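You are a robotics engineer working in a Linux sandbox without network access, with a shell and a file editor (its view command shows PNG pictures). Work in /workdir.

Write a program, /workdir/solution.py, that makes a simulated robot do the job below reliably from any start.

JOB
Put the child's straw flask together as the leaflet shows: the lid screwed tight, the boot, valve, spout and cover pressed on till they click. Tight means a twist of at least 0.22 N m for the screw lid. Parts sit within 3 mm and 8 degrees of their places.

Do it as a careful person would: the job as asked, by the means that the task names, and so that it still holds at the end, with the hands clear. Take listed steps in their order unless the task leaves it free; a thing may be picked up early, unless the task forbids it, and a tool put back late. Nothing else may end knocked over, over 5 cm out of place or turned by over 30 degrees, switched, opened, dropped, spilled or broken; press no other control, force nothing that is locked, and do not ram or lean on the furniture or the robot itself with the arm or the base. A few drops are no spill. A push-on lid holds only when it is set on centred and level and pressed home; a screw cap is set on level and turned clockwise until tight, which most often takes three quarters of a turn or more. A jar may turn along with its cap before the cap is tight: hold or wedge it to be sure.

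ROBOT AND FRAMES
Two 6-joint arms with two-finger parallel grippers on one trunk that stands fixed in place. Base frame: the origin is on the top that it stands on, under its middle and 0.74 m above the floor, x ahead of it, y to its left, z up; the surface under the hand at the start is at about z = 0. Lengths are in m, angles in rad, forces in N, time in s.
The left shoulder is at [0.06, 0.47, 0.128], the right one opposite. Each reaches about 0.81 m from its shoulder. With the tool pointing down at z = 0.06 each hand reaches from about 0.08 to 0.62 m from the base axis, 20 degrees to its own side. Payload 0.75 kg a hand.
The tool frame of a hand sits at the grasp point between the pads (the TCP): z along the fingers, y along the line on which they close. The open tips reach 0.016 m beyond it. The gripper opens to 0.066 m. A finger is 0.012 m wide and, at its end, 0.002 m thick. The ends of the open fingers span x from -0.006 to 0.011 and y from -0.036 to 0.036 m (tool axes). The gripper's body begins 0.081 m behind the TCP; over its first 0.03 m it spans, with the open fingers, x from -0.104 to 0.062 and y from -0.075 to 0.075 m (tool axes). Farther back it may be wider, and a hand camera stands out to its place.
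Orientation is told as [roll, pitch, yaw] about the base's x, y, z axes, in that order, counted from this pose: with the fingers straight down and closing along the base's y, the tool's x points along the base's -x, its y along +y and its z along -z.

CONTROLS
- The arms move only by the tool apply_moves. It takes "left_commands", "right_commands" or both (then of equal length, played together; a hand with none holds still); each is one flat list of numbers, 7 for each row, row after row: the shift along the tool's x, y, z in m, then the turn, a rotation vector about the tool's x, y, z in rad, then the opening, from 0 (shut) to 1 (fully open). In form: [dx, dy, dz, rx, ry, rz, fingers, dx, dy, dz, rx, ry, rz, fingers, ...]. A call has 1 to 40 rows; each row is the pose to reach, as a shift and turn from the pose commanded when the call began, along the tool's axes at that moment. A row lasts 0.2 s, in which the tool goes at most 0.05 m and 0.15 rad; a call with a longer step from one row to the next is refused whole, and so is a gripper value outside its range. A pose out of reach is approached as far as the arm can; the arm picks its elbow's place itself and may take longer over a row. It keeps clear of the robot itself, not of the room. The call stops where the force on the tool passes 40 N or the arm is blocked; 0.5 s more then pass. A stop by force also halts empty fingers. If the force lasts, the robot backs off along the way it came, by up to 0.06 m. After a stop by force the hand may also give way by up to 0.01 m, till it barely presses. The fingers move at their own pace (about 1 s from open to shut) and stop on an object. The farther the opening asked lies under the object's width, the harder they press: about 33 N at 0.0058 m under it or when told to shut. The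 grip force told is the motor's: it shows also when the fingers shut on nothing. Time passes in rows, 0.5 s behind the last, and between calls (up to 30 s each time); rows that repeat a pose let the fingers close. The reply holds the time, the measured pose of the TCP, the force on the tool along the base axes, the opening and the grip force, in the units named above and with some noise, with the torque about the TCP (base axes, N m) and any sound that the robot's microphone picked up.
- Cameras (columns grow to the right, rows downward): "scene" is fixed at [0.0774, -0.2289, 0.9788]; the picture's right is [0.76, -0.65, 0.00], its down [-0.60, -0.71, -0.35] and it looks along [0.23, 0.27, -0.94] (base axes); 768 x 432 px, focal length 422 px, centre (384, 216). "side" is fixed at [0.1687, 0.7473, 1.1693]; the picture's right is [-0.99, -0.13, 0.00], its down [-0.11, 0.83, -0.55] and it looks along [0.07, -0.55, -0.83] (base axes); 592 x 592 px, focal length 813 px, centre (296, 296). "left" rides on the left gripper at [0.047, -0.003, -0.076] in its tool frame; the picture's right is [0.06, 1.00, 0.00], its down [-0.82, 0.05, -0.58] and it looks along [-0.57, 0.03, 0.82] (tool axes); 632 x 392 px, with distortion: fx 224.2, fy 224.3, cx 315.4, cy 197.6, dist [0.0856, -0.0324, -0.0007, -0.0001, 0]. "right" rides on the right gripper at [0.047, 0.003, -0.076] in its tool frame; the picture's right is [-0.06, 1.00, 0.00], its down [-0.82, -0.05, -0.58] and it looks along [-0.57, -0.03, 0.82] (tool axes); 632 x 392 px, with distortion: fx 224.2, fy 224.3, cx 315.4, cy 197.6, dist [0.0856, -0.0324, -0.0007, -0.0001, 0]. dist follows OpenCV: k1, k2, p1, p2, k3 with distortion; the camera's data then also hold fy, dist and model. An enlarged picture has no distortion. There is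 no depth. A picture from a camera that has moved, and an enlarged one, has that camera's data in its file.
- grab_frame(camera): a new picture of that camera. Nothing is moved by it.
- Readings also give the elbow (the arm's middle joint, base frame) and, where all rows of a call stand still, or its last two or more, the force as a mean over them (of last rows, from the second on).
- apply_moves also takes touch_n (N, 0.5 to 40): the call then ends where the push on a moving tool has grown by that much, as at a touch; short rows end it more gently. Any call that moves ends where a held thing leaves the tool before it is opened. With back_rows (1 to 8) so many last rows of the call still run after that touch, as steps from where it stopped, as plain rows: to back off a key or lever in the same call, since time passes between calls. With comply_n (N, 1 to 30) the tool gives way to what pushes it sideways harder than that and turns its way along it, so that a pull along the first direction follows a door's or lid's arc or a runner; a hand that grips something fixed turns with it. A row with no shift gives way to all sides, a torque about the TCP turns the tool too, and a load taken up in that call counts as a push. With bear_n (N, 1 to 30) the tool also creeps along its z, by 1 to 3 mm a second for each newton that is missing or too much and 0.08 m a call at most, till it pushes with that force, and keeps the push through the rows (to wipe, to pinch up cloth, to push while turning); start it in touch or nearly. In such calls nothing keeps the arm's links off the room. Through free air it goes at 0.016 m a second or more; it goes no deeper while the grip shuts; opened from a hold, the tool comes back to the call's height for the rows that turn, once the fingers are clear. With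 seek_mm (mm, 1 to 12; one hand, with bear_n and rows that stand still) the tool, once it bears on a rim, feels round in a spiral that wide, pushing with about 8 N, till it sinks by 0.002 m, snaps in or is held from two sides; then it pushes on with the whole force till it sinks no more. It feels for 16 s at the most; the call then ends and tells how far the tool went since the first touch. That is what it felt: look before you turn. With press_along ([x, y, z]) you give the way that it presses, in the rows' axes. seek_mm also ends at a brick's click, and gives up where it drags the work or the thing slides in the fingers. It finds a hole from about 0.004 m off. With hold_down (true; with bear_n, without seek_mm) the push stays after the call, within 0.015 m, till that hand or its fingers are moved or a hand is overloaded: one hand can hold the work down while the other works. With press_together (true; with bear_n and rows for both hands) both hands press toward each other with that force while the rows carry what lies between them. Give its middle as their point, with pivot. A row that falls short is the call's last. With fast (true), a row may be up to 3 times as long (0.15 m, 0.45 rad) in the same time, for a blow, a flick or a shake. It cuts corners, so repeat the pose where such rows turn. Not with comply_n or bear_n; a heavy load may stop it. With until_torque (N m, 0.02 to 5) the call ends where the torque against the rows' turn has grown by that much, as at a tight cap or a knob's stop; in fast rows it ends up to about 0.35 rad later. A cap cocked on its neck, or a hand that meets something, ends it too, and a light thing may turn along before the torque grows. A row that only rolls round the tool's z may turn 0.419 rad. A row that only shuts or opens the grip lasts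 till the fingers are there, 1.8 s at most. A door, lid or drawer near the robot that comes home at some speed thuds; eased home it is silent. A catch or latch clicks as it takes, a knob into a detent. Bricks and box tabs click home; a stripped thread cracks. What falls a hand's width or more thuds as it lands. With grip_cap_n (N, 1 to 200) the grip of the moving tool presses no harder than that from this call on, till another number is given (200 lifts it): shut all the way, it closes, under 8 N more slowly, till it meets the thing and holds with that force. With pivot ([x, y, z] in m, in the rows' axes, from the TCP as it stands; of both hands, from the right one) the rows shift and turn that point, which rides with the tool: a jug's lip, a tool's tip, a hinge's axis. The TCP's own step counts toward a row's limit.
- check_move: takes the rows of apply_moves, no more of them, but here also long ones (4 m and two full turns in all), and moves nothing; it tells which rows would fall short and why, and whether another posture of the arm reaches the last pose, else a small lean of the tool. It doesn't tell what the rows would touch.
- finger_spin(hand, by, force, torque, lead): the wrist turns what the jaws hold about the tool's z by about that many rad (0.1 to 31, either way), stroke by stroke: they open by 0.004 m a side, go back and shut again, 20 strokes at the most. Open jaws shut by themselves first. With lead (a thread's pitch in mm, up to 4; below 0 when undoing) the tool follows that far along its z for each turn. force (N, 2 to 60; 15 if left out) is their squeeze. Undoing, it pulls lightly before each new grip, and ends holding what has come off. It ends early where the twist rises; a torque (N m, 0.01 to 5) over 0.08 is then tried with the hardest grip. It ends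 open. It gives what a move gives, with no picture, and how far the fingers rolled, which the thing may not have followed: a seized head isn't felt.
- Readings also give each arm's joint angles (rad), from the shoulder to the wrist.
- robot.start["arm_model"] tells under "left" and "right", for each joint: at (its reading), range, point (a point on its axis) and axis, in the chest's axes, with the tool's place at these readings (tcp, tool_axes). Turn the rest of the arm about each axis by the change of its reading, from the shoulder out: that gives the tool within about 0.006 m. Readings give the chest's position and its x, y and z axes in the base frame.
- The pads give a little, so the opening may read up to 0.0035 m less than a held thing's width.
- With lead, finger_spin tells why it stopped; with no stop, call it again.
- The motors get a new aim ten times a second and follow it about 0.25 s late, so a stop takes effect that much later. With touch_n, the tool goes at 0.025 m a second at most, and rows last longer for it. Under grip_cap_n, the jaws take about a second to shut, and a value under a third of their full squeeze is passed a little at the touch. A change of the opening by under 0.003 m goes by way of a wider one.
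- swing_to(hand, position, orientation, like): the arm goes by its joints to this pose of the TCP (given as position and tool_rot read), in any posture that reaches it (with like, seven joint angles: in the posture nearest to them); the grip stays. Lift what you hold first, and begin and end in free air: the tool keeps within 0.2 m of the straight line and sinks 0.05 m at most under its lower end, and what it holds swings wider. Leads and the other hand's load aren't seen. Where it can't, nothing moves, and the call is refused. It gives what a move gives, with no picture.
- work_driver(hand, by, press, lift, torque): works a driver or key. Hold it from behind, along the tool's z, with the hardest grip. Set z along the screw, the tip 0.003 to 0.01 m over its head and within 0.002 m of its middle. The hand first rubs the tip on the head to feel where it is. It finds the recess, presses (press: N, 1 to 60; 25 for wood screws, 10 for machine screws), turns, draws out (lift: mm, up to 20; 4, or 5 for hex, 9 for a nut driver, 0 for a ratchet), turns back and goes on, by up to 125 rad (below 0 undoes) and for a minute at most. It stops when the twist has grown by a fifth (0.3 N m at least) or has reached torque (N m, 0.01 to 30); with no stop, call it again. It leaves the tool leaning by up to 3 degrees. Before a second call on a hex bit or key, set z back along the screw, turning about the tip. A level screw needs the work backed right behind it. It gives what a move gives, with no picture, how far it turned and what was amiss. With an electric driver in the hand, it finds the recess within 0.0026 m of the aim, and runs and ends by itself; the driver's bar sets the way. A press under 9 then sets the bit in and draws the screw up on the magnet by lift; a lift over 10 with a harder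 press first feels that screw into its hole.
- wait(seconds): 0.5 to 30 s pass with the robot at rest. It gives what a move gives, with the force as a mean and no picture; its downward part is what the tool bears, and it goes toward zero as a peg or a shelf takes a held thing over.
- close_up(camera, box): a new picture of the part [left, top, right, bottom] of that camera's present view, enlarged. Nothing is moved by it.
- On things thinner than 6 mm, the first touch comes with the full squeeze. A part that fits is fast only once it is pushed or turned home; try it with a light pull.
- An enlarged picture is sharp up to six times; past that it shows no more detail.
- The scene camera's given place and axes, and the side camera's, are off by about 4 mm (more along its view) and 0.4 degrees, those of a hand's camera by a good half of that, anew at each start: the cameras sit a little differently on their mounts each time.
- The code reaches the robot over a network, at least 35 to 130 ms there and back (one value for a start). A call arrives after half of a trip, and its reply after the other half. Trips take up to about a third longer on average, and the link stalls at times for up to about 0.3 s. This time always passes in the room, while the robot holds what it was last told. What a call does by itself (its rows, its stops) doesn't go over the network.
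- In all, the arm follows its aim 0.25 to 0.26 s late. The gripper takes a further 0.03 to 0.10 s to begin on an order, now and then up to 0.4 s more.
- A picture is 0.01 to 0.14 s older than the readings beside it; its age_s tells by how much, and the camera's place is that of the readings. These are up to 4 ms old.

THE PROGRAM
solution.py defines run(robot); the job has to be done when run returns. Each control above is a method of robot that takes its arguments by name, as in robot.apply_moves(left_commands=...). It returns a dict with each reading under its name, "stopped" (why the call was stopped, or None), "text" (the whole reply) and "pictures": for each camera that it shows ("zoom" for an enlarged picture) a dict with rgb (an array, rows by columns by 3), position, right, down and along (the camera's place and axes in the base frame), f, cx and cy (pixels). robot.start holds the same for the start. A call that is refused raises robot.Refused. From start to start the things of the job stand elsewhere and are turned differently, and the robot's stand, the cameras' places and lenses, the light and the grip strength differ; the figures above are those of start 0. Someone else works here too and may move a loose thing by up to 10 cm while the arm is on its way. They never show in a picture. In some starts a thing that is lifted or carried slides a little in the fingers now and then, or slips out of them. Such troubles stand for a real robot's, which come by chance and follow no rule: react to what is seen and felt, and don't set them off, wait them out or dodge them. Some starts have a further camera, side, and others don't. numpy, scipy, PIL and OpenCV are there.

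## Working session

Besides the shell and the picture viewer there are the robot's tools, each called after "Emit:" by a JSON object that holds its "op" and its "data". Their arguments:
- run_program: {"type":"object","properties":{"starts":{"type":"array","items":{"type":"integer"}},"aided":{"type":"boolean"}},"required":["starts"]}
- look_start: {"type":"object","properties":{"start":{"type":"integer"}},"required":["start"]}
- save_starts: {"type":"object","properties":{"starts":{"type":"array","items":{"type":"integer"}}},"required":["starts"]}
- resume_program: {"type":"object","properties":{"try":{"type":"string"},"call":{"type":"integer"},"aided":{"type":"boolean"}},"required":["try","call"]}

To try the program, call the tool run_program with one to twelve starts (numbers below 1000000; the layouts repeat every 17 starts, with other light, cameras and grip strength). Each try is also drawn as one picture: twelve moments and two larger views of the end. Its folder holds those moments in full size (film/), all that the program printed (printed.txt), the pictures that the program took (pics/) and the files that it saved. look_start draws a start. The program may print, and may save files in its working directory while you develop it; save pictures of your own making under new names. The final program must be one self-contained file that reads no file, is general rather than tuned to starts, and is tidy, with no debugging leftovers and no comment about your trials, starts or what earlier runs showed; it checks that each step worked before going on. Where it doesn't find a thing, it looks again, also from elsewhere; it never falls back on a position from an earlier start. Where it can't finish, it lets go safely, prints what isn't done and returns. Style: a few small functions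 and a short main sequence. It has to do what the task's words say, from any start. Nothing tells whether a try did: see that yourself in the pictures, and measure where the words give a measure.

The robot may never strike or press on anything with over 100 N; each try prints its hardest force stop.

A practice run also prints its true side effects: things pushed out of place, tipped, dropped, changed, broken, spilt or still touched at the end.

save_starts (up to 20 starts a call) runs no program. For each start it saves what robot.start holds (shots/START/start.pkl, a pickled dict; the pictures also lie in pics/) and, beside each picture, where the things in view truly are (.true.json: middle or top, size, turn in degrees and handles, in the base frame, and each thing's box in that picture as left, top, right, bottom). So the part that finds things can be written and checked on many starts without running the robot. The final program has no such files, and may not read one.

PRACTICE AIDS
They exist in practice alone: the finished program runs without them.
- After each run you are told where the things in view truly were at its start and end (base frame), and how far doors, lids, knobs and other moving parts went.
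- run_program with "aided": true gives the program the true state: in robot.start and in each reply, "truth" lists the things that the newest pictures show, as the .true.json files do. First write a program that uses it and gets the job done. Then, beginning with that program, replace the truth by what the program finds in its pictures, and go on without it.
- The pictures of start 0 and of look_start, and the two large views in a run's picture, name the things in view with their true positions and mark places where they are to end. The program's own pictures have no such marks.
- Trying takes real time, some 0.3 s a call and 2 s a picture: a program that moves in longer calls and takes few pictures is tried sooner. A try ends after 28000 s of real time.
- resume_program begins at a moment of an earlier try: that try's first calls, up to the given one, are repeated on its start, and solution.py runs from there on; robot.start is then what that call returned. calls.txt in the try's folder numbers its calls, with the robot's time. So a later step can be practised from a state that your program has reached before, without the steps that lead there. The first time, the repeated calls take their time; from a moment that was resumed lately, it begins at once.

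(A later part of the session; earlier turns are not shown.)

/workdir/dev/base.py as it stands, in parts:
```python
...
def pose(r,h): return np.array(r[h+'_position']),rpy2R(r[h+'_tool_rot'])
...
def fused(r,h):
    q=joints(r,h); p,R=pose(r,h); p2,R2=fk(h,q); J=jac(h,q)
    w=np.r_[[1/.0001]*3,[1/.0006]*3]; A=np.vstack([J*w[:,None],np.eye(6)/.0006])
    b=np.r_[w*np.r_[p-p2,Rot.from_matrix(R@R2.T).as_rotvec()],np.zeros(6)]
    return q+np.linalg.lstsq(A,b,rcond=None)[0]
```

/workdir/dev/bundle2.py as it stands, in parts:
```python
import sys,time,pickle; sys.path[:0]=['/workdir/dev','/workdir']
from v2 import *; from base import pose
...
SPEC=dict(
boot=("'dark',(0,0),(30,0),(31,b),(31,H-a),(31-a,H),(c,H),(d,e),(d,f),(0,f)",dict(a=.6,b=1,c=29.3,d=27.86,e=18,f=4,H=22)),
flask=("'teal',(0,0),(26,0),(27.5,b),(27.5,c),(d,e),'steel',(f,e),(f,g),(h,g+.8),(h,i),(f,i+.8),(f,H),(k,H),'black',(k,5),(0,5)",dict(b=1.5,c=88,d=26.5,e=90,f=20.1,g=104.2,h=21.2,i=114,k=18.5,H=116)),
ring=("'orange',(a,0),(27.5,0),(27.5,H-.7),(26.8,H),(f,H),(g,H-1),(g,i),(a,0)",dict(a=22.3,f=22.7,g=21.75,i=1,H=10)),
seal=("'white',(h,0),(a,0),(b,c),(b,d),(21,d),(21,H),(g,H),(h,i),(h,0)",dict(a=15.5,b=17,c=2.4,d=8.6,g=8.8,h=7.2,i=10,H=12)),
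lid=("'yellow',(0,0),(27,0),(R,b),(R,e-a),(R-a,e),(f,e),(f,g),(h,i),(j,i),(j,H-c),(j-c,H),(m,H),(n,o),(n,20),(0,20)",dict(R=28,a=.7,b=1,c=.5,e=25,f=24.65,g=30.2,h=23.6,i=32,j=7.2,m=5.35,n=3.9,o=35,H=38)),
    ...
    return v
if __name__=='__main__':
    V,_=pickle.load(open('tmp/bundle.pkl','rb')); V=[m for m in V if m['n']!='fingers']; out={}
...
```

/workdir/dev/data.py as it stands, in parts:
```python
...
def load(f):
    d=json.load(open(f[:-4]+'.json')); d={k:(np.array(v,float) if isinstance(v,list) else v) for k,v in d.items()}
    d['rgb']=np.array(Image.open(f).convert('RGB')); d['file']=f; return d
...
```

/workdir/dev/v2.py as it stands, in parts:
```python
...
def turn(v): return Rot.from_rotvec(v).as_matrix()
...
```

View /workdir/tmp/a.png

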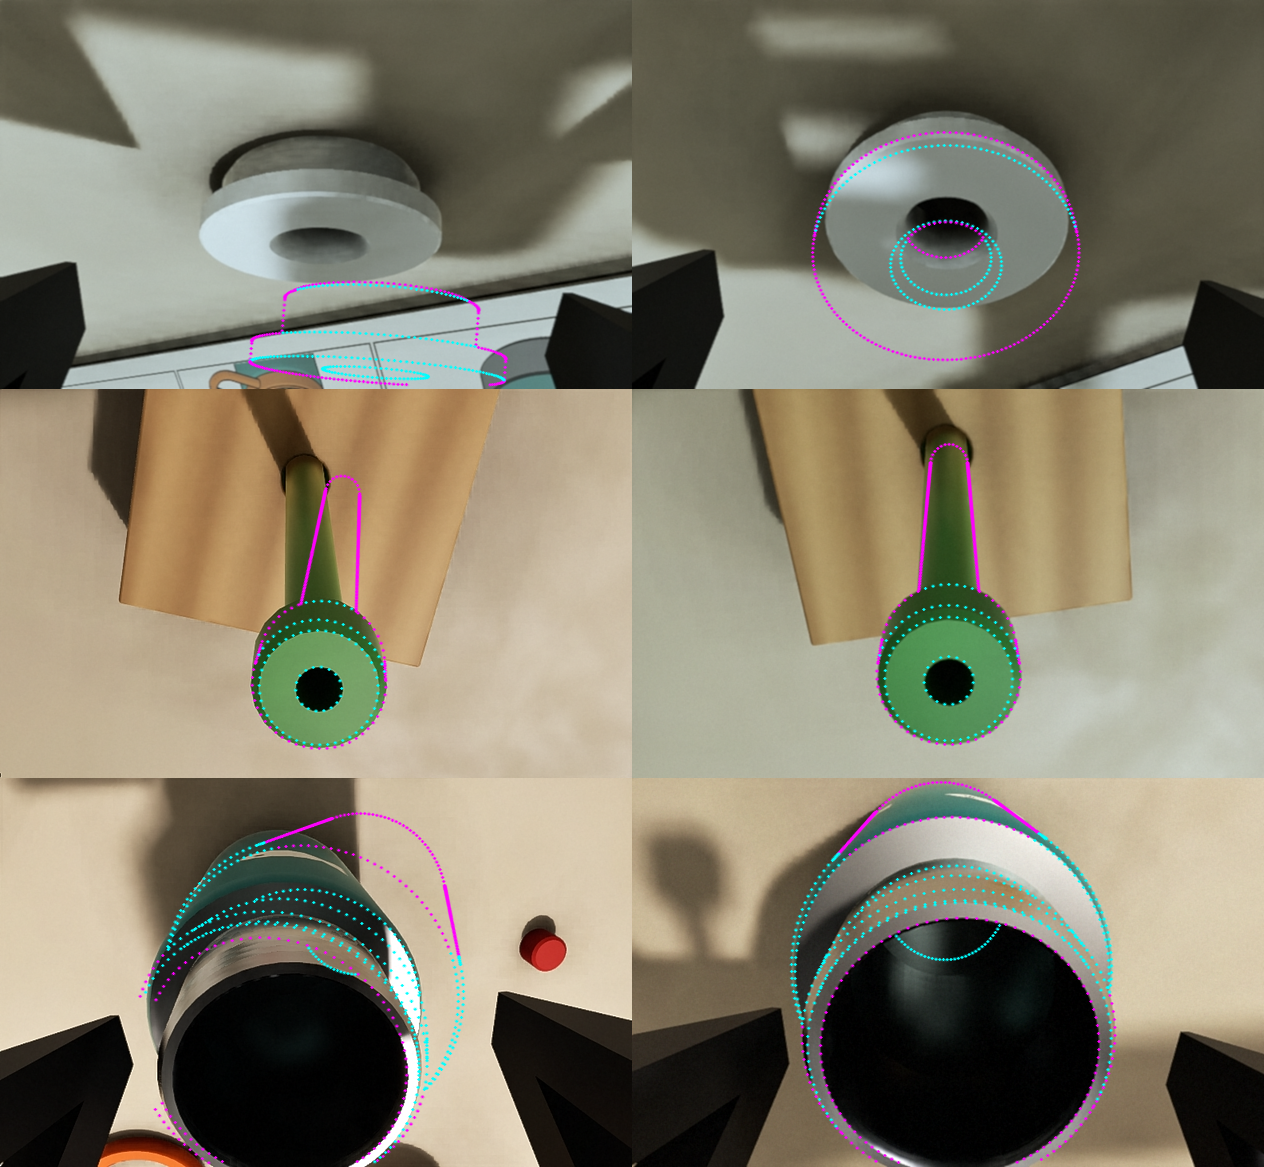

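```bash
cd /workdir; cat > tmp/cal.py <<'E'
import sys; sys.path[:0]=['/workdir/dev','/workdir']
import pickle,collections
from v2 import *; from base import *
from scipy.optimize import least_squares
np.set_printoptions(precision=2,suppress=True,linewidth=220)
V,out=pickle.load(open('tmp/bundle2.pkl','rb'))
HH=dict(boot=22,flask=116,ring=10,seal=12,lid=38,straw=130,spout=33,valve=12,cover=46)
D=[]
for m in V:
    if m['cam'] in('left','right') and m['score']>.7 and m['n']!='straw':
        h=m['cam']; q=fused(m['reading'],h); p,R=pose(m['reading'],h); k=HH[m['n']]/2e3
        c=m['o']+m['R'][:,2]*k
        D.append(dict(g=(m['start'],h),n=m['n'],q=q,c=(c-p)@R,a=m['R'][:,2]@R,c0=m['o0']+[0,0,k],cov=m['cov'],Rm=m['R'],pitch=m['pitch'],spin=m['spin'],F=m['reading'][h+'_force']))
pickle.dump(D,open('tmp/cal.pkl','wb'))
print(collections.Counter(d['g'] for d in D))
E
python3 tmp/cal.py
cat > tmp/cal2.py <<'E'
import sys; sys.path[:0]=['/workdir/dev','/workdir']
import pickle,collections
from v2 import *; from base import *
from scipy.optimize import least_squares
np.set_printoptions(precision=2,suppress=True,linewidth=220)
D=pickle.load(open('tmp/cal.pkl','rb')); G=sorted(set(d['g'] for d in D)); P=sorted(set((d['g'][0],d['n']) for d in D))
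CAM=np.array([.047,0,-.076])
def loads(h,q):
    # lever arms of gravity: upper arm, forearm, hand
    a=np.sin(q[1]+A1)*L1; b=np.sin(q[1]+q[2])*L2; p,R=fk(h,q); J=jac(h,q); w=p-R[:,2]*L3
    t=np.cross(R[:,2]*.1,[0,0,-1.])@J[3:]
    return a,b,t
def model(d,x,s):
    h=d['g'][1]; q=d['q']+x[:6]; a,b,t=loads(h,d['q'])
    q=q+[0,s[0]*a+s[1]*b+s[2]*t[1],s[3]*b+s[4]*t[2],s[5]*t[3],s[6]*t[4],0]
    p,R=fk(h,q); M=turn(x[9:12]); c=CAM+M@(d['c']-CAM)+x[6:9]
    return p+R@c+x[12:15],R@M@d['a']
def res(v,use,show=False):
    X=v[:15*len(G)].reshape(-1,15); s=v[15*len(G):15*len(G)+7]; O=v[15*len(G)+7:].reshape(-1,2); r=[]; raw=[]
    for d in D:
        c,a=model(d,X[G.index(d['g'])],s); e=np.r_[c-d['c0']-np.r_[O[P.index((d['g'][0],d['n']))],0],np.cross(Z,a)@d['Rm'][:,:2]]
        C=d['cov']*.25+np.diag([.0003]*3+[.003]*2)**2; r.append(np.linalg.solve(np.linalg.cholesky(C),e)); raw.append(e)
    if show: return np.array(raw),np.array(r)
    return np.r_[np.concatenate(r),(X/np.array([.04]*6+[.002]*3+[.004]*3+[use[1]]*3)).ravel(),s/use[0],O.ravel()/.0003]
for use in ((1e-6,1e-6),(.2,1e-6),(.2,.003)):
    n=15*len(G)+7+2*len(P); s=least_squares(res,np.zeros(n),args=(use,),loss='soft_l1',x_scale='jac',max_nfev=8)
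    raw,r=res(s.x,use,True); print(use,'cost',s.cost,'rms mm/mrad',np.sqrt((raw**2).mean(0))*1e3,'med',np.median(abs(raw),0)*1e3); print('sag',s.x[15*len(G):15*len(G)+7]*1e3)
    if use[0]>.1:
        for g,x in zip(G,s.x[:15*len(G)].reshape(-1,15)): print(g,sum(d['g']==g for d in D),x*1e3)
pickle.dump((s.x,raw),open('tmp/cal2.pkl','wb'))
E
time python3 tmp/cal2.py
```

```text
Counter({(14, 'right'): 19, (9, 'right'): 13, (12, 'left'): 12, (12, 'right'): 10, (9, 'left'): 10, (7, 'left'): 10, (7, 'right'): 9, (10, 'right'): 9, (14, 'left'): 7, (3, 'left'): 7, (10, 'left'): 7, (3, 'right'): 6})
(1e-06, 1e-06) cost 1572.6144400112503 rms mm/mrad [ 1.59  1.64  2.31 12.97 12.41] med [0.59 0.54 0.73 5.3  4.17]
sag [-0. -0.  0. -0.  0. -0. -0.]
(0.2, 1e-06) cost 1516.7965547055774 rms mm/mrad [ 2.15  1.86  1.28 14.39 13.17] med [0.52 0.47 0.61 6.78 5.28]
sag [ -2.15  -0.42  -0.84   1.08   4.21 -30.59   2.9 ]
(3, 'left') 7 [ 1.01  4.36  0.31  0.51  1.48 14.3  -1.44 -0.35  1.52  0.61 -1.45  2.87  0.   -0.    0.  ]
(3, 'right') 6 [  9.69  -6.66  -6.51   1.11 -13.87 -61.47  -1.41   0.08   8.14   2.93 -12.79  -0.18  -0.     0.    -0.  ]
(7, 'left') 10 [  9.13  -0.26   2.28 -29.19   7.66 -32.85   3.57   2.73  -1.18   7.82  -0.99  -6.5    0.     0.     0.  ]
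(7, 'right') 9 [  3.11   0.46  -1.58  -5.5   -5.36 -58.47  -1.4    1.64   0.58   2.85  -3.08 -11.    -0.     0.     0.  ]
(9, 'left') 10 [  5.57  -0.75  -0.59 -28.53  -4.77   5.61  -0.87   2.78   0.95  -1.22  -1.55  -6.6    0.     0.    -0.  ]
(9, 'right') 13 [ 1.04 -2.26 -0.42  0.97 -0.23 13.6   2.01 -0.25 -1.03  0.61  2.72  5.22 -0.    0.    0.  ]
(10, 'left') 7 [ 0.51  5.99  1.9   4.85  1.87 33.32  0.73  0.49  0.81 -3.    1.32 -0.85  0.    0.   -0.  ]
(10, 'right') 9 [-14.52  -0.2    3.26  43.8   20.12 -39.3    3.4   -5.1   -2.3    4.84   9.66   3.33   0.    -0.     0.  ]
(12, 'left') 12 [ -1.95  -2.36  -1.27 -23.12 -12.22 -37.53   2.07   0.04  -0.32   0.69  -1.52  -1.99  -0.     0.    -0.  ]
(12, 'right') 10 [ -2.24   2.19   2.03 -22.83  17.9  -15.99  -0.87   0.96   0.87   2.9   14.23  -2.85   0.     0.    -0.  ]
(14, 'left') 7 [-12.52  -3.    -0.55   1.81 -14.92 -70.81  -0.02  -0.69   0.18  -1.65  -1.42  -8.35  -0.     0.    -0.  ]
(14, 'right') 19 [-5.78  0.31  0.3   1.28  9.78 12.22  0.52  0.67 -1.77 -4.81  6.93 -2.39  0.    0.    0.  ]
(0.2, 0.003) cost 2449.6092264315785 rms mm/mrad [ 3.23  2.32  2.56 20.18 17.72] med [ 1.15  0.87  0.88 10.47  9.83]
sag [ -1.4   -0.33   4.34   0.62   7.8  -19.11  17.75]
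(3, 'left') 7 [ 0.32  1.86  0.2   0.48  0.08  9.38 -0.51 -0.18  0.85  0.21 -0.67  2.67  0.3  -0.18 -0.98]
(3, 'right') 6 [ 1.98 -8.83 -2.06  1.01 -5.85 -6.3  -0.62 -0.67  6.72  1.63 -7.5   1.79 -0.74  5.84 -9.8 ]
(7, 'left') 10 [  1.93   0.53   1.38  -9.68   3.43 -55.07   1.21   0.5   -0.24   3.77   1.95  -4.68   0.06   4.13  -0.06]
(7, 'right') 9 [  1.11  -0.52  -1.25  -1.23  -2.81 -44.17  -1.02   0.6    0.1    1.1   -1.87  -6.39  -0.19   1.65   0.07]
(9, 'left') 10 [  1.44  -0.64  -0.65  -8.07  -2.21 -10.67  -0.57   0.7    0.16   0.68  -2.04  -6.58   0.5    0.09   0.05]
(9, 'right') 13 [ 0.26 -1.17 -0.2   0.63  0.13 10.12  0.91 -0.06 -0.75 -0.09  1.28  3.3  -0.57 -0.26  0.54]
(10, 'left') 7 [ 0.4   3.19  1.02  2.04  1.12 32.84  0.27  0.25  0.51 -1.95  2.   -0.34  0.19  1.3  -1.97]
(10, 'right') 9 [ -7.29   0.79   1.82  35.23  13.01 -24.69   1.8   -2.16  -0.33   3.31   6.87  -0.34   2.08  -7.62   0.02]
(12, 'left') 12 [ -1.39  -2.22  -1.53 -14.01  -5.42 -43.65   0.24   0.06  -0.32   1.87  -2.52  -3.2   -0.71  -0.4    0.25]
(12, 'right') 10 [ -1.75   1.27   1.54  -9.28   5.84 -18.33   0.7   -0.11   0.37   3.48   9.09  -2.08   0.36  -3.1   -0.41]
(14, 'left') 7 [ -9.24  -1.39  -0.4   -0.16  -9.31 -39.91  -0.72  -0.9   -0.12   1.15  -2.31  -4.09  -0.21  -2.14   0.04]
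(14, 'right') 19 [-1.61  0.93  1.18 -0.05  5.24  7.28  0.69  0.21 -1.14 -1.96  4.98  0.99  0.35 -1.23  0.76]
real	2m7.173s
user	2m9.669s
sys	0m0.091s
```

```bash
cd /workdir; cat > tmp/cal2.py <<'E'
import sys; sys.path[:0]=['/workdir/dev','/workdir']
import pickle,collections
from v2 import *; from base import *
np.set_printoptions(precision=1,suppress=True,linewidth=220)
D=pickle.load(open('tmp/cal.pkl','rb')); G=sorted(set(d['g'] for d in D)); P=sorted(set((d['g'][0],d['n']) for d in D))
CAM=np.array([.047,0,-.076]); NS=9; NX=18
def loads(h,q):
    a=np.sin(q[1]+A1)*L1; b=np.sin(q[1]+q[2])*L2; p,R=fk(h,q); J=jac(h,q)
    return a,b,np.cross(R[:,2]*.1,[0,0,-1.])@J[3:],np.cross(R[:,0]*.1,[0,0,-1.])@J[3:]
for d in D: d['L']=loads(d['g'][1],d['q'])
def model(d,v):
    x,s,o=v[:NX],v[NX:NX+NS],v[NX+NS:]
    h=d['g'][1]; q=d['q']+x[:6]; a,b,t,u=d['L']
    q=q+[0,s[0]*a+s[1]*b+s[2]*t[1],s[3]*b+s[4]*t[2],s[5]*t[3],s[6]*t[4]+s[8]*np.tanh(t[4]/.005),s[7]*u[5]]
    p,R=fk(h,q); M=turn(x[9:12]); c=CAM+M@(d['c']-CAM)+x[6:9]; B=turn(x[15:18])
    return np.r_[SH[h]+B@(p+R@c-SH[h])+x[12:15]-d['c0']-np.r_[o,0],np.cross(Z,B@R@M@d['a'])@d['Rm'][:,:2]]
def solve(ss,sb,sr,show=True):
    n=NX*len(G)+NS+2*len(P); v=np.zeros(n); sd=np.r_[np.tile([.04]*6+[.002]*3+[.004]*3+[sb]*3+[sr]*3,len(G)),ss*np.ones(NS),[.0003]*2*len(P)]
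    for it in range(6):
        H=np.diag(1/sd**2); g=-v/sd**2; raw=[];chi=[]
        for d in D:
            i=np.r_[G.index(d['g'])*NX+np.arange(NX),NX*len(G)+np.arange(NS),NX*len(G)+NS+2*P.index((d['g'][0],d['n']))+np.arange(2)]
            e=model(d,v[i]); 
            if it<3: d['J']=np.array([(model(d,v[i]+k*1e-6)-e)/1e-6 for k in np.eye(len(i))]).T
            J=d['J']; W=np.linalg.inv(d['cov']*.25+np.diag([.0003]*3+[.003]*2)**2); c=e@W@e; W=W/(1+c/15*(it>0))
            H[np.ix_(i,i)]+=J.T@W@J; g[i]-=J.T@W@e; raw.append(e); chi.append(c)
        v=v+np.linalg.solve(H,g)
    raw=np.array(raw); print((ss,sb,sr),'cost %.0f'%(15*np.log1p(np.array(chi)/15).sum()+((v/sd)**2).sum()),'rms um/urad',np.sqrt((raw**2).mean(0))*1e6,'med',np.median(abs(raw),0)*1e6); print('sag',v[NX*len(G):NX*len(G)+NS]*1e3)
    if show:
        for g,x in zip(G,v[:NX*len(G)].reshape(-1,NX)): print(g,sum(d['g']==g for d in D),x*1e3)
        for d,e,c in zip(D,raw,chi):
            if c>25: print(d['g'],d['n'],d['pitch'],d['spin'],e*1e3,round(c))
    return raw
if __name__=='__main__':
    solve(1e-6,1e-6,1e-6,False); solve(.2,1e-6,1e-6); solve(.2,.003,1e-6,False); solve(.2,.003,.01,False)
E
time python3 tmp/cal2.py
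```

```text
(1e-06, 1e-06, 1e-06) cost 1514 rms um/urad [  833.4   676.6  1063.7  8818.6 11973.1] med [ 256.2  250.9  469.2 2499.  2670.8]
sag [-0. -0.  0. -0.  0.  0.  0.  0.  0.]
(0.2, 1e-06, 1e-06) cost 1499 rms um/urad [  814.8   677.3  1045.9  8782.6 11932.2] med [ 240.7  290.7  442.  2383.8 2490.8]
sag [ -4.2 -14.9 -21.8  19.5  52.   21.9 -43.2   4.5  -0.8]
(3, 'left') 7 [  2.3  14.8 -11.5  -1.3  10.   18.5  -2.   -1.1   0.3  -0.8  -2.6   0.4  -0.    0.    0.    0.   -0.    0. ]
(3, 'right') 6 [ 20.    5.9  -2.5 -16.1 -36.3 -19.3  -2.5  -2.5   3.    1.7  -5.5   0.3  -0.    0.    0.   -0.   -0.    0. ]
(7, 'left') 10 [ 24.8   0.9  14.1 -74.6  -7.8  15.7   4.3   3.5  -4.8  -0.2  -3.   -0.5  -0.    0.    0.    0.   -0.    0. ]
(7, 'right') 9 [ 14.6  12.  -11.8 -48.3 -12.6   9.2  -0.5   4.3  -0.7  -0.2  -0.   -0.7  -0.    0.    0.   -0.   -0.    0. ]
(9, 'left') 10 [ 12.6  -3.5   1.2 -46.7  -4.   29.9  -2.4   1.9   2.4  -0.4   1.2  -0.   -0.    0.   -0.   -0.    0.    0. ]
(9, 'right') 13 [ 1.8  1.3 -5.2 -0.5 -1.2 19.3  2.3 -0.8 -0.8 -0.2  3.   0.3 -0.   0.   0.   0.   0.   0. ]
(10, 'left') 7 [-0.3 12.7 -4.3  5.8  1.9 30.2  0.7  0.6  0.1 -2.  -0.2  0.2  0.  -0.  -0.   0.  -0.  -0. ]
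(10, 'right') 9 [-22.5   1.7  -1.8  74.1  38.4 -76.5  -0.2  -7.1  -0.5   8.2   2.9   0.6   0.   -0.    0.   -0.   -0.   -0. ]
(12, 'left') 12 [ -0.1  -5.5   6.1 -27.4 -25.8 -39.6   2.   -0.2   0.3  -1.6  -0.5  -0.4  -0.    0.   -0.   -0.    0.   -0. ]
(12, 'right') 10 [ -3.9  17.  -21.8 -33.8  45.9  -2.8   0.    3.1   0.2   2.3   4.   -0.6   0.    0.   -0.    0.    0.   -0. ]
(14, 'left') 7 [-16.1   1.3  -1.2  12.  -26.9 -92.5   0.6  -0.1  -0.6  -2.8  -0.5  -0.9  -0.   -0.    0.    0.   -0.   -0. ]
(14, 'right') 19 [-10.9   7.8 -17.2   8.8  30.5   6.8   1.2   1.4  -0.4  -2.    1.9  -0.2   0.    0.   -0.    0.    0.   -0. ]
(12, 'right') boot 0 0 [ 0.   1.2 -0.9 37.8 51.4] 247
(12, 'right') boot 0.5 0 [-0.2 -0.5  2.3 -7.1  7.4] 68
(12, 'right') flask 0 0 [-0.6 -1.9  1.3  1.  -2. ] 62
(12, 'right') flask 0.5 0 [ 0.2 -1.6  1.9  5.3 -1.2] 66
(12, 'right') valve 0.5 0 [ 0.2 -0.3  1.8 -0.1  1.4] 35
(12, 'right') cover 0.9 0 [-3.8  1.6 -0.1 13.3  5.4] 204
(14, 'right') boot 0.5 0 [ 0.6  1.  -0.4 -8.5  3.1] 25
(14, 'right') boot 0.9 0 [-1.5  2.8 -0.   0.1  7.9] 114
(14, 'left') seal 0.5 0 [-0.5 -0.6  1.5 -4.6  1.5] 36
(14, 'right') valve 0.5 0 [ 0.2 -0.9  1.3  2.1  0. ] 27
(14, 'right') valve 0.9 0 [ 0.2 -0.6  1.3  4.5 -1. ] 26
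(9, 'left') boot 0.5 0 [ 0.3 -1.1 -0.6 12.6  4.5] 37
(9, 'right') cover 0.9 0 [ 0.5 -0.2 -0.9 11.2 -4.9] 27
(3, 'right') boot 0.5 0 [  1.3  -1.3  -0.9 -10.    9.1] 65
(3, 'left') seal 0 0 [-0.3  0.4  0.  21.1 18.1] 31
(7, 'right') boot 0 0 [  3.2   2.1  -6.    4.4 -75.5] 782
(7, 'right') boot 0.45 0 [ 0.7  0.7 -0.5 -5.3  9.9] 26
(7, 'left') seal 0.45 0 [-1.9  1.1 -0.4  5.9  5.6] 54
(7, 'left') seal 0.85 0 [-3.5  1.9 -1.7 -1.2 -1.5] 184
(7, 'right') lid 0 0 [  0.8   0.8  -2.4  53.4 -47.6] 514
(7, 'left') spout 0 0 [ 0.7 -0.9  0.8  3.5  8.2] 29
(7, 'left') cover 0.85 0 [ 0.6 -0.9  0.9 -9.1 -2.5] 27
(10, 'right') boot 0 0 [  0.1  -0.8  -3.9 -26.5  60.3] 373
(10, 'right') boot 0.45 0 [ 1.7  0.1 -3.5 23.  -4.3] 182
(10, 'right') boot 0.85 0 [-2.6  1.  -0.2 -7.  17.4] 118
(10, 'left') seal 0 0 [-0.3  1.3  0.  22.8  7.3] 32
(10, 'right') flask 0.85 0 [ 1.3 -1.9  0.4 -3.  -1.9] 60
(10, 'right') cover 0.85 0 [-3.1  1.9  0.1 10.6  5.8] 152
(0.2, 0.003, 1e-06) cost 1085 rms um/urad [  621.7   395.2   946.5  8666.2 11832.5] med [ 126.5  148.1  367.9 2042.2 2155.3]
sag [ -3.7   1.9  -3.1   9.5   9.4  13.3 -10.7  -1.2  -0.8]
(0.2, 0.003, 0.01) cost 899 rms um/urad [  656.1   400.    749.6  8480.4 11695.8] med [ 109.8  136.7  254.8 2039.6 1862.8]
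sag [-2.1  5.8  7.5  9.  -2.7 26.7 14.5 -5.6 -1.4]
real	0m3.638s
user	0m3.749s
sys	0m0.060s
```

```bash
cd /workdir; cat > tmp/cal3.py <<'E'
import sys; sys.path[:0]=['/workdir/dev','/workdir']
import pickle,collections
from v2 import *; from base import *
np.set_printoptions(precision=1,suppress=True,linewidth=220)
D=pickle.load(open('tmp/cal.pkl','rb')); D=[d for d in D if not(d['n']=='boot' and d['pitch']==0)]; G=sorted(set(d['g'] for d in D)); P=sorted(set((d['g'][0],d['n']) for d in D))
CAM=np.array([.047,0,-.076])
# every link gets a 6-dof error (t,r) in its own frame; frames: base,q1,q2,q3,q4,q5,q6(at wrist), camera
def chain(h,q,X):
    p=SH[h].copy(); R=np.eye(3)
    def err(i):
        nonlocal p,R
        p=p+R@X[i,:3]; R=R@turn(X[i,3:])
    err(0); R=R@rz(q[0]); err(1); R=R@ry(q[1]); p=p+R@[.06,0,.3]; err(2); R=R@ry(q[2]); p=p+R@[0,0,L2]; err(3); R=R@rz(q[3]); err(4); R=R@ry(q[4]); err(5); R=R@rz(q[5]); err(6); p=p+R@(CAM+[0,0,L3]); err(7)
    return p,R
def model(d,v):
    p,R=chain(d['g'][1],d['q'],v[:48].reshape(8,6))
    return np.r_[p+R@(d['c']-CAM)-d['c0']-np.r_[v[48:],0],np.cross(Z,R@d['a'])@d['Rm'][:,:2]]
def solve(S,show=False,name=''):
    S=np.maximum(S.ravel(),1e-7); n=48*len(G)+2*len(P); v=np.zeros(n); sd=np.r_[np.tile(S,len(G)),[.0003]*2*len(P)]
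    for it in range(6):
        H=np.diag(1/sd**2); g=-v/sd**2; raw=[];chi=[]
        for d in D:
            i=np.r_[G.index(d['g'])*48+np.arange(48),48*len(G)+2*P.index((d['g'][0],d['n']))+np.arange(2)]
            e=model(d,v[i]); 
            if 'J' not in d or it==2 and 'JJ' not in d: d['J']=np.array([(model(d,v[i]+k*1e-6)-e)/1e-6 for k in np.eye(len(i))]).T; d.update({'JJ':1} if it else {})
            J=d['J']; W=np.linalg.inv(d['cov']*.25+np.diag([.0002]*3+[.002]*2)**2); c=e@W@e; W=W/(1+c/15*(it>0))
            H[np.ix_(i,i)]+=J.T@W@J; g[i]-=J.T@W@e; raw.append(e); chi.append(c)
        v=v+np.linalg.solve(H,g)
    raw=np.array(raw); cost=15*np.log1p(np.array(chi)/15).sum()+((v/sd)**2).sum(); ld=np.linalg.slogdet(H*sd*sd[:,None])[1]
    print(name,'cost %.0f evidence %.0f'%(cost,cost+ld),'med',np.median(abs(raw),0)*1e6)
    C=np.diag(np.linalg.inv(H)); X=v[:48*len(G)].reshape(-1,48)
    if show:
        for g,x in zip(G,X): print(g,sum(d['g']==g for d in D),x[S>1e-4]*1e3)
        for d,e,c in zip(D,raw,chi):
            if c>30: print(d['g'],d['n'],d['pitch'],d['spin'],e*1e3,round(c))
    gam=np.maximum(1-C[:48*len(G)].reshape(-1,48)/S**2,1e-6).sum(0)
    return np.sqrt((X**2).sum(0)/gam).reshape(8,6)
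S=np.tile([.002]*3+[.015]*3,(8,1))
for k in range(12): S=solve(S)
print(S*1e3); solve(S,True)
E
time python3 tmp/cal3.py
```

```text
 cost 897 evidence 2279 med [  92.7   93.8  134.1 1936.9 1685.4]
 cost 905 evidence 2095 med [  87.9   82.2  149.2 1917.7 1864.1]
 cost 952 evidence 2049 med [  81.6   79.8  161.7 1904.2 1942.5]
 cost 975 evidence 2031 med [  77.2   87.3  166.1 1923.5 2003. ]
 cost 986 evidence 2023 med [  77.5   88.2  168.5 1919.2 1962.2]
 cost 991 evidence 2019 med [  79.7   90.9  170.8 1909.9 1886. ]
 cost 994 evidence 2017 med [  81.8   95.8  176.5 1887.1 1864.7]
 cost 996 evidence 2015 med [  83.   101.4  176.6 1886.8 1853.9]
 cost 998 evidence 2015 med [  83.8  102.5  175.5 1899.5 1832.2]
 cost 998 evidence 2014 med [  84.2  101.8  174.8 1919.8 1820.7]
 cost 999 evidence 2014 med [  84.4  101.1  174.4 1933.3 1811.7]
 cost 999 evidence 2014 med [  84.6  100.3  174.1 1942.1 1804.7]
[[ 4.3  2.   0.4  4.1  6.3 11.9]
 [ 0.6  0.4  0.4 11.1  3.5 11.4]
 [ 1.   0.4  0.4  0.   3.2  8.3]
 [ 0.4  0.4  0.1  9.9 24.5 30.9]
 [ 0.8  0.9  0.1  2.3  6.5 27.6]
 [ 0.1  0.7  0.9  8.7  5.3 28.5]
 [ 1.4  1.1  0.9  2.4  1.4 29.6]
 [ 1.3  1.1  0.9  0.8  0.3  7.7]]
 cost 1000 evidence 2014 med [  84.5   99.6  173.9 1947.6 1799.3]
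(3, 'left') 7 [ 0.8 -0.3 -0.1  3.  -4.4  0.4 -0.2 -0.1 -0.1 -4.5  3.2  0.3  0.8 -0.1 -0.1 -0.   2.6 -0.  -0.1  2.1  8.  -2.1 -0.  -0.4  0.1  0.6 -1.7  0.  -0.2  0.3 -3.2  0.4  9.1 -1.  -0.4  0.3  0.5 -0.9  9.7 -0.9 -0.4  0.3  0.
 -0.   1.5]
(3, 'right') 3 [ -6.6   0.7  -0.1  -3.   -4.1   3.9  -0.    0.   -0.1   0.6   1.4   3.8   0.4   0.    0.   -0.1   1.6   0.    0.   -5.8 -36.9 -12.1   0.1   0.2  -0.3  -2.6  -9.5   0.    0.1   1.2  -1.7  -1.8  -5.8  -1.6  -1.1   1.1
   2.8  -1.1  -8.9  -1.4  -1.1   1.2   0.3  -0.    1.9]
(7, 'left') 10 [  2.2   5.1  -0.    0.7  -7.8  11.9  -0.8  -0.1  -0.   -4.5   2.6  10.8  -0.9  -0.1  -0.    5.    2.6   0.2  -0.1  -0.2  -1.6 -43.3   1.1  -0.3   0.    0.  -34.5   0.   -0.2  -0.8  -3.8   0.    3.5   1.6  -0.4  -0.7
  -0.4  -0.    3.9   1.4  -0.4  -0.8  -0.1  -0.    1.2]
(7, 'right') 8 [ -3.8   1.3   0.   -3.   -1.8   7.5  -0.2   0.    0.    6.    1.8   6.9   1.3   0.    0.2  -1.8   0.2  -0.1   0.    0.6 -12.7 -28.1  -0.4   0.2  -0.   -1.1 -22.5  -0.    0.1   0.1   0.2  -0.7   3.8  -0.3   0.3   0.1
   0.   -0.    4.3  -0.3   0.3   0.1   0.    0.   -0.4]
(9, 'left') 10 [ -0.8   1.5  -0.1  -2.8   5.1   7.5  -0.    0.   -0.1  -0.6  -2.6   6.9  -0.6   0.   -0.3  -1.2  -1.1  -0.1   0.   -0.4  -4.2 -24.9  -0.3   0.1  -0.1  -0.3 -19.9   0.    0.1   0.7   2.1  -0.2  16.   -1.3   0.4   0.7
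  -4.1   0.6  19.   -1.1   0.4   0.7  -0.5   0.    0.3]
(9, 'right') 11 [ 0.1 -0.   0.3  1.4  7.9  0.9 -0.1  0.1  0.3 -3.1 -3.2  0.7 -0.4  0.1  0.2 -0.8 -1.6 -0.   0.1  1.9 -1.6 -1.6 -0.2  0.4  0.  -0.3 -1.4  0.   0.2 -0.2 -2.1 -0.2  7.6  1.2 -0.2 -0.2  1.1  1.7  8.2  1.1 -0.2 -0.2  0.1
  0.1  1.1]
(10, 'left') 7 [ 4.6  0.1 -0.2  0.2 -0.4 -0.2 -0.3 -0.1 -0.2  6.7  3.1 -0.2 -0.5 -0.1 -0.5  2.5 -1.6  0.1 -0.   2.5  5.   1.7  0.5 -0.3  0.1  0.3  1.5  0.  -0.2  0.2  1.   0.2 12.7  0.7 -0.5  0.1  0.2  0.  13.8  0.6 -0.5  0.2 -0.
 -0.   2. ]
(10, 'right') 8 [  5.8  -2.8   0.2  -3.9  -4.  -21.9  -0.4  -0.1   0.2 -23.3   0.8 -20.1   0.2  -0.1   0.5   1.6  22.8   0.   -0.1 -24.4  40.5  51.7  -0.2  -0.5  -1.2  -2.8  39.8  -0.   -0.3  -0.5  13.   -1.7 -35.7   0.1  -0.8  -0.4
   0.8   0.2 -37.2   0.1  -0.7  -0.4   0.    0.   -0.7]
(12, 'left') 12 [ -1.5   0.6  -0.1  -3.4   6.5   0.   -0.1  -0.1  -0.1  -1.1  -2.2   0.   -1.2  -0.1  -0.3   0.7   4.1   0.   -0.1  -3.5 -21.9 -12.    0.2  -0.4  -0.1  -1.4  -9.3  -0.   -0.3  -0.2   2.4  -1.  -17.7   1.1  -0.2  -0.2
  -1.6   0.1 -19.6   0.9  -0.2  -0.2  -0.2  -0.   -0.8]
(12, 'right') 9 [  7.7   1.4   0.1   4.8  10.2   6.4   0.    0.1   0.1 -15.7   0.9   5.8  -0.1   0.1   0.    1.1 -10.6   0.    0.1 -15.7  36.7  -5.8   0.1   0.5  -0.8   3.1  -5.5   0.    0.3   0.3  16.6   2.1 -12.5   0.    1.5   0.3
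   0.5   1.4 -11.7  -0.    1.4   0.3   0.2   0.1  -4.1]
(14, 'left') 7 [ -2.7   0.3   0.1  -2.6   7.2  -7.    0.1  -0.1   0.1   9.9  -1.   -6.5  -0.2  -0.1  -0.1  -0.5   1.2  -0.   -0.1  -0.8 -24.7   7.6  -0.   -0.4  -0.1  -1.7   6.6  -0.   -0.2  -0.1  -1.2  -1.1 -46.3   0.2  -0.   -0.
  -1.    0.5 -50.1   0.2  -0.   -0.   -0.1   0.   -3.3]
(14, 'right') 17 [  5.1  -0.6  -0.    5.7   2.9  -3.3   0.1   0.   -0.  -11.8  -0.2  -3.1   0.3   0.    0.3  -0.1   0.5  -0.    0.   -5.7  25.3   5.7  -0.2   0.2  -0.3   1.    4.5   0.    0.1  -0.4  -4.    0.7   2.    0.7   0.6  -0.3
  -0.8  -0.5   1.7   0.7   0.6  -0.3  -0.1  -0.   -1.3]
(12, 'right') boot 0.5 0 [-0.   0.2 -0.4 -9.3 11. ] 49
(12, 'right') cover 0.5 0 [ 1.1 -0.  -0.1  1.9 -3.8] 33
(14, 'left') boot 0.5 0 [ 0.3 -0.4 -0.  10.5  5. ] 33
(14, 'right') boot 0.9 0 [-1.7  1.4  0.4 -1.9  5.9] 133
(14, 'right') flask 0.9 0 [ 0.1 -0.4  1.   6.2 -8.5] 38
(9, 'left') boot 0.5 0 [-0.1 -0.6 -0.5 10.4  4.4] 42
(9, 'right') boot 0.5 0 [ 0.1  0.4 -0.4 -8.3  6. ] 30
(3, 'left') seal 0 0 [-0.2  0.3  0.8 20.6 16.4] 40
(7, 'right') lid 0 0 [  0.4   0.5  -2.5  54.6 -48.3] 947
(10, 'right') boot 0.45 0 [ 2.3  1.  -2.6 21.8 -6.7] 270
(10, 'right') boot 0.85 0 [-0.1  0.2  0.4 -7.9 16.5] 64
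(10, 'left') lid 0 0 [ -0.1  -0.3  -0.8 -13.4   3. ] 34
real	0m3.454s
user	0m5.093s
sys	0m0.064s
```

```bash
cd /workdir
cat tmp/id.py; echo ------; cat tmp/id2.py; ls runs/00[3-6]*/ | head -50
```

```text
import sys; sys.path.insert(0,'dev')
from base import *
from scipy.optimize import least_squares
np.set_printoptions(precision=1,suppress=True,linewidth=200)
for run in ('007_start19','007_start38'):
    D=pickle.load(open(f'runs/{run}/ident.pkl','rb'))
    for b in range(6):
        S=D[b*36:b*36+36]; h=S[0][0]
        c=np.array([s[1] for s in S]); q=np.array([fused(s[2],h) for s in S]); e=c-q
        tau=np.array([jac(h,qq).T@np.r_[s[2][h+'_force'],s[2][h+'_wrist_torque']] for s,qq in zip(S,q)])
        out=[]
        for j in range(6):
            def f(x):
                prev=q[:-1,j]; ce=c[1:,j]-x[0]; pr=np.clip(prev,ce-x[1],ce+x[1]); pr=pr+x[2]*(ce-pr); return (pr-q[1:,j])*1e3
            r=least_squares(f,[e[:,j].mean(),e[:,j].std(),0.1],x_scale=[1e-3,1e-3,.1]); k=np.polyfit(e[:,j],tau[:,j],1)
            out.append([r.x[0]*1e3,r.x[1]*1e3,r.x[2]*10,r.fun.std(),k[0],k[1]/k[0]*-1e3,np.std(np.polyval(k,e[:,j])-tau[:,j])/abs(k[0])*1e3])
        o=np.array(out); print(run[4:],h[0],b%3,'bias',o[:,0],'d',o[:,1],'creep*10',o[:,2],'res',o[:,3])
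        if b in(0,4): print('      K',o[:,4],'zero at',o[:,5],'noise',o[:,6], 'fk-read',np.mean([fk(h,joints(s[2],h))[0]-pose(s[2],h)[0] for s in S],0)*1e3)
------
import sys; sys.path.insert(0,'dev')
from base import *
np.set_printoptions(precision=1,suppress=True,linewidth=200)
D=pickle.load(open(f'runs/007_start38/ident.pkl','rb'))
S=D[36:36+24]; h=S[0][0]
c=np.array([s[1] for s in S]); q=np.array([fused(s[2],h) for s in S]); e=c-q
tau=np.array([jac(h,qq).T@np.r_[s[2][h+'_force'],s[2][h+'_wrist_torque']] for s,qq in zip(S,q)])
for i in range(1,len(S)):
    print(' | '.join('%5.1f %5.1f %5.2f'%((q[i,j]-q[i-1,j])*1e3,e[i,j]*1e3,-tau[i,j]) for j in range(6)))
runs/003_start5/:
pics

runs/004_start5/:
calls.txt
film
film.png
log.pkl
pics
printed.txt
solution.py

runs/005_start22/:
calls.txt
film
film.png
log.pkl
pics
printed.txt
solution.py

runs/005_start39/:
calls.txt
film
film.png
log.pkl
pics
printed.txt
solution.py

runs/005_start5/:
calls.txt
film
film.png
log.pkl
pics
printed.txt
solution.py

runs/006_start5/:
calls.txt
film
film.png
log.pkl
out.txt
pics
printed.txt
solution.py
```

```bash
cd /workdir; python3 tmp/id.py; python3 tmp/id2.py
```

```text
start19 r 0 bias [ -0.5 -27.   -5.6  -0.2  -0.8  -1. ] d [ 3.4 23.1  3.6  3.7  5.5  3. ] creep*10 [ 1.7  0.1 -3.6  3.8  3.   0.9] res [1.3 0.5 4.  1.8 3.7 2. ]
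      K [-39.5 -21.4 -97.9  -4.6 -15.1  -2.5] zero at [  0.3 -13.3  -5.1   2.9  -3.9  -1.8] noise [ 6.7 31.4 11.6 26.7 55.4  8.5] fk-read [ 0.1  0.3 -0.1]
start19 r 1 bias [ -0.5 -12.8  -4.7   0.3  -1.5   0.7] d [10.8 13.5 11.8  4.2  9.   9.5] creep*10 [4.9 0.3 2.3 4.7 5.8 6.2] res [1.9 1.8 2.6 1.9 2.2 3. ]
start19 r 2 bias [ -0.4 -18.8  -7.    0.3  -3.9   0.3] d [ 4.2 21.4 10.4  4.1  3.6 11.9] creep*10 [1.5 0.5 1.3 1.2 1.3 5.2] res [3.1 1.5 2.9 4.  2.4 5.1]
start19 l 0 bias [ -2.2 -28.8  -0.9   1.   -2.5  -3.4] d [ 4.3 20.4  6.9  2.3  7.9  4.4] creep*10 [0.7 0.3 1.6 1.5 4.8 2. ] res [1.2 2.3 3.3 1.5 3.6 2.2]
start19 l 1 bias [ -1.8 -11.5  -5.7   0.1  -2.   -2.5] d [ 4.5 12.7  8.7  2.7  5.4 12.5] creep*10 [ 1.4  0.9  1.  -0.2  2.8  4.8] res [3.2 1.5 1.7 1.7 2.4 3.8]
      K [  -7.9  -11.2 -115.    -6.    -7.2   -1. ] zero at [  1.5  -5.7  -5.7   4.  -19.7   9.3] noise [22.5 27.8  5.4 22.5 71.7 25.6] fk-read [ 0.2 -0.3  0.2]
start19 l 2 bias [ -0.7 -20.   -4.7   1.   -3.7  -2.4] d [ 1.3 18.1  7.9  2.7 12.3  3.9] creep*10 [-2.3  0.3  1.4  2.3  5.4  3. ] res [2.  1.  2.9 3.4 3.1 4.6]
start38 r 0 bias [  0.7 -28.1  -3.3  -0.6  -2.6   1. ] d [ 4.4 23.3 11.1  3.8  6.1  4.4] creep*10 [2.7 0.6 3.  4.6 3.1 0.5] res [1.  1.4 3.  1.6 2.6 1.9]
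      K [ -50.     2.5 -108.9  -12.2  -99.7   -2.3] zero at [  1.2 -98.5  -2.7   1.5  -3.6   3.1] noise [  5.1 226.9  10.9  10.2   9.4   9.3] fk-read [ 0.1  0.4 -0.2]
start38 r 1 bias [  0.3 -12.5  -4.6  -0.1  -1.9   0.1] d [ 5.1 13.4  7.4  3.7  4.   4.2] creep*10 [4.1 0.4 0.6 1.8 1.2 0.8] res [2.  1.2 1.8 2.  2.  2.8]
start38 r 2 bias [ -0.9 -21.1  -5.6   0.8  -1.9  -0.1] d [ 6.4 18.8 10.1  1.2  3.7 12.5] creep*10 [ 3.9  0.5  2.5 -4.9  4.1  5.5] res [1.7 1.1 1.6 3.4 2.6 4.7]
start38 l 0 bias [ -0.6 -24.6  -5.8  -0.2   0.4  -1.4] d [ 2.  20.6 12.1  6.7  7.5  3.2] creep*10 [0.4 0.2 3.2 5.  3.7 4.7] res [1.  1.4 2.7 1.7 3.3 2. ]
start38 l 1 bias [  0.  -12.6  -5.1  -0.3  -0.9  -1.4] d [ 2.5 13.5  9.4  7.3  6.1  5.1] creep*10 [-0.4  0.1  2.2  5.2  3.8  2.3] res [2.3 1.8 2.2 1.7 2.3 3.5]
      K [  -8.1  -22.4 -128.9   -8.    -4.8    1.6] zero at [-0.2 -8.7 -4.3  0.8 -1.2 -1. ] noise [17.4 16.7  3.3 14.3 92.  14.8] fk-read [ 0.2 -0.3  0.1]
start38 l 2 bias [  1.5 -20.5  -5.4  -1.8  -3.4   1.2] d [ 3.3 17.3 14.   4.4 12.   4.2] creep*10 [1.4 0.3 3.6 7.3 6.4 4.2] res [1.4 1.4 2.5 3.1 2.3 4.3]
 -6.0   0.3 -0.17 |   0.6 -18.4 -0.06 |   9.7  -0.5  0.83 |   0.6  -3.9 -0.14 | -11.5  -3.9  0.44 |  -1.5   5.1 -0.02
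 -1.4  -1.9 -0.06 |  -0.7  -9.6  0.33 |   7.0  -0.8  1.08 |  -4.4  -1.1 -0.09 |  -0.4   2.4  0.47 |   0.4   0.9 -0.01
 20.0   3.9  0.01 |  -0.2  -7.7 -0.12 |   0.2  -6.5 -0.71 |  30.3   3.4  0.06 |  42.8   4.2 -0.23 | -18.1  -4.6  0.01
  4.3   3.9  0.11 |   1.5  -1.7 -0.14 |   0.4  -8.7 -1.30 |   0.2   1.9  0.01 |   4.4   2.1 -0.63 |  -8.3  -1.4 -0.03
 -0.5  -0.2 -0.10 |  -0.1 -12.6 -0.25 |  -0.1 -10.8 -0.27 |   2.5   3.1 -0.04 |   1.1   5.1  0.05 |   0.5  -0.3  0.01
 12.9   4.2  0.17 |   0.1  -5.5  0.23 |   4.4   0.0  0.52 |  -4.1  -2.7  0.08 | -12.1  -3.1 -0.01 |  13.8   8.0  0.03
  0.6   7.9  0.03 |  -0.3 -10.0  0.12 |   0.8  -0.5  0.15 |  -0.1  -5.2 -0.04 |  -1.9  -3.1 -0.05 |   1.3   8.0 -0.01
 10.9   1.1  0.15 |  -0.7 -11.2 -0.35 |   0.4  -7.5 -0.51 |  -6.6   0.5  0.04 |   0.3   0.9 -0.02 |   3.2   0.3 -0.03
-20.2  -1.7 -0.11 | -10.7 -23.9 -0.74 | -27.2 -14.1 -0.71 | -33.3  -5.2 -0.16 | -35.1  -6.0 -0.09 |  23.1   2.8 -0.03
 -0.5   2.0  0.10 |  -9.4 -25.4 -0.44 |   0.2  -8.0  0.40 |  -0.5  -7.1 -0.00 |  -5.2  -3.0  0.42 |  -0.1   7.6 -0.02
 -0.5   5.5  0.10 |  -0.9 -28.9 -1.00 |  -4.2 -10.3 -0.89 |  -0.3  -7.2  0.07 |   3.6   0.6  0.25 |  -0.2   5.8  0.02
-17.0  -4.4 -0.19 |  -0.1 -18.5 -0.84 | -15.5 -12.3 -0.77 |  49.7   3.4 -0.05 |  34.7   4.1  0.21 |  -5.2  -4.2  0.03
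 -5.5  -2.1 -0.35 |   0.4  -7.1 -0.34 |  -1.2 -13.9 -0.57 |   4.9  -0.7 -0.22 |   2.1   4.3 -0.06 |  -6.8   1.4  0.01
  1.3  -1.3  0.01 |   0.7  -1.9 -0.50 | -10.9  -8.9 -1.56 |   2.7   2.2  0.10 |   9.8  -0.8 -0.53 |   8.0  -2.8  0.03
 -0.4   2.7 -0.08 |   1.0 -21.2  0.08 |  17.0   6.9  1.20 | -30.2  -2.8 -0.09 | -29.6  -9.1  0.57 | -14.4  -5.1 -0.03
  0.3  -0.6  0.09 |  -0.8 -24.6 -0.01 |   7.7   4.0  1.34 |  -0.3   2.1  0.06 |  -0.0  -2.0  0.94 |  -0.8   0.7  0.00
  1.7  -1.2 -0.01 |   0.0 -13.0  0.10 |   2.0   4.8  0.80 |   3.4   3.1  0.03 |   1.0  -5.8  0.52 |   0.9  -1.4  0.00
  0.3  -0.3  0.11 |   7.3  -0.4 -0.10 |  -8.8  -8.0 -1.18 | -29.3  -1.1  0.09 |  28.9  -2.4 -0.55 |  32.4  -1.1  0.02
  1.6   0.8  0.23 |   6.2   0.4 -0.16 |  -3.1 -12.6 -1.59 |  -4.0  -0.1  0.08 |   0.8   0.5 -0.82 |   0.2  -4.1 -0.02
 -1.4  -2.5 -0.16 |  -0.0  -5.8  0.18 |  -0.1  -4.5  0.24 |   4.2  -1.5 -0.08 |  -0.1   1.8  0.20 |  -4.1  -4.2 -0.00
 11.2   0.5  0.23 | -16.7 -21.8  0.10 |  53.1   1.9  1.32 |  36.5   6.9  0.21 | -45.9  -7.1  0.62 | -18.2 -10.5 -0.01
  0.6  -3.7  0.13 |  -0.0 -27.5  0.01 |   3.1   5.3  1.57 |   3.9   4.0  0.12 |   0.3  -0.8  1.16 |  -5.7  -3.8 -0.01
 -0.7   1.7  0.04 |  -6.8 -24.2 -0.04 |   0.9  -1.4  1.08 |   2.9   2.1  0.06 |   0.3  -1.8  0.74 |  -1.7  -1.0  0.01
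```

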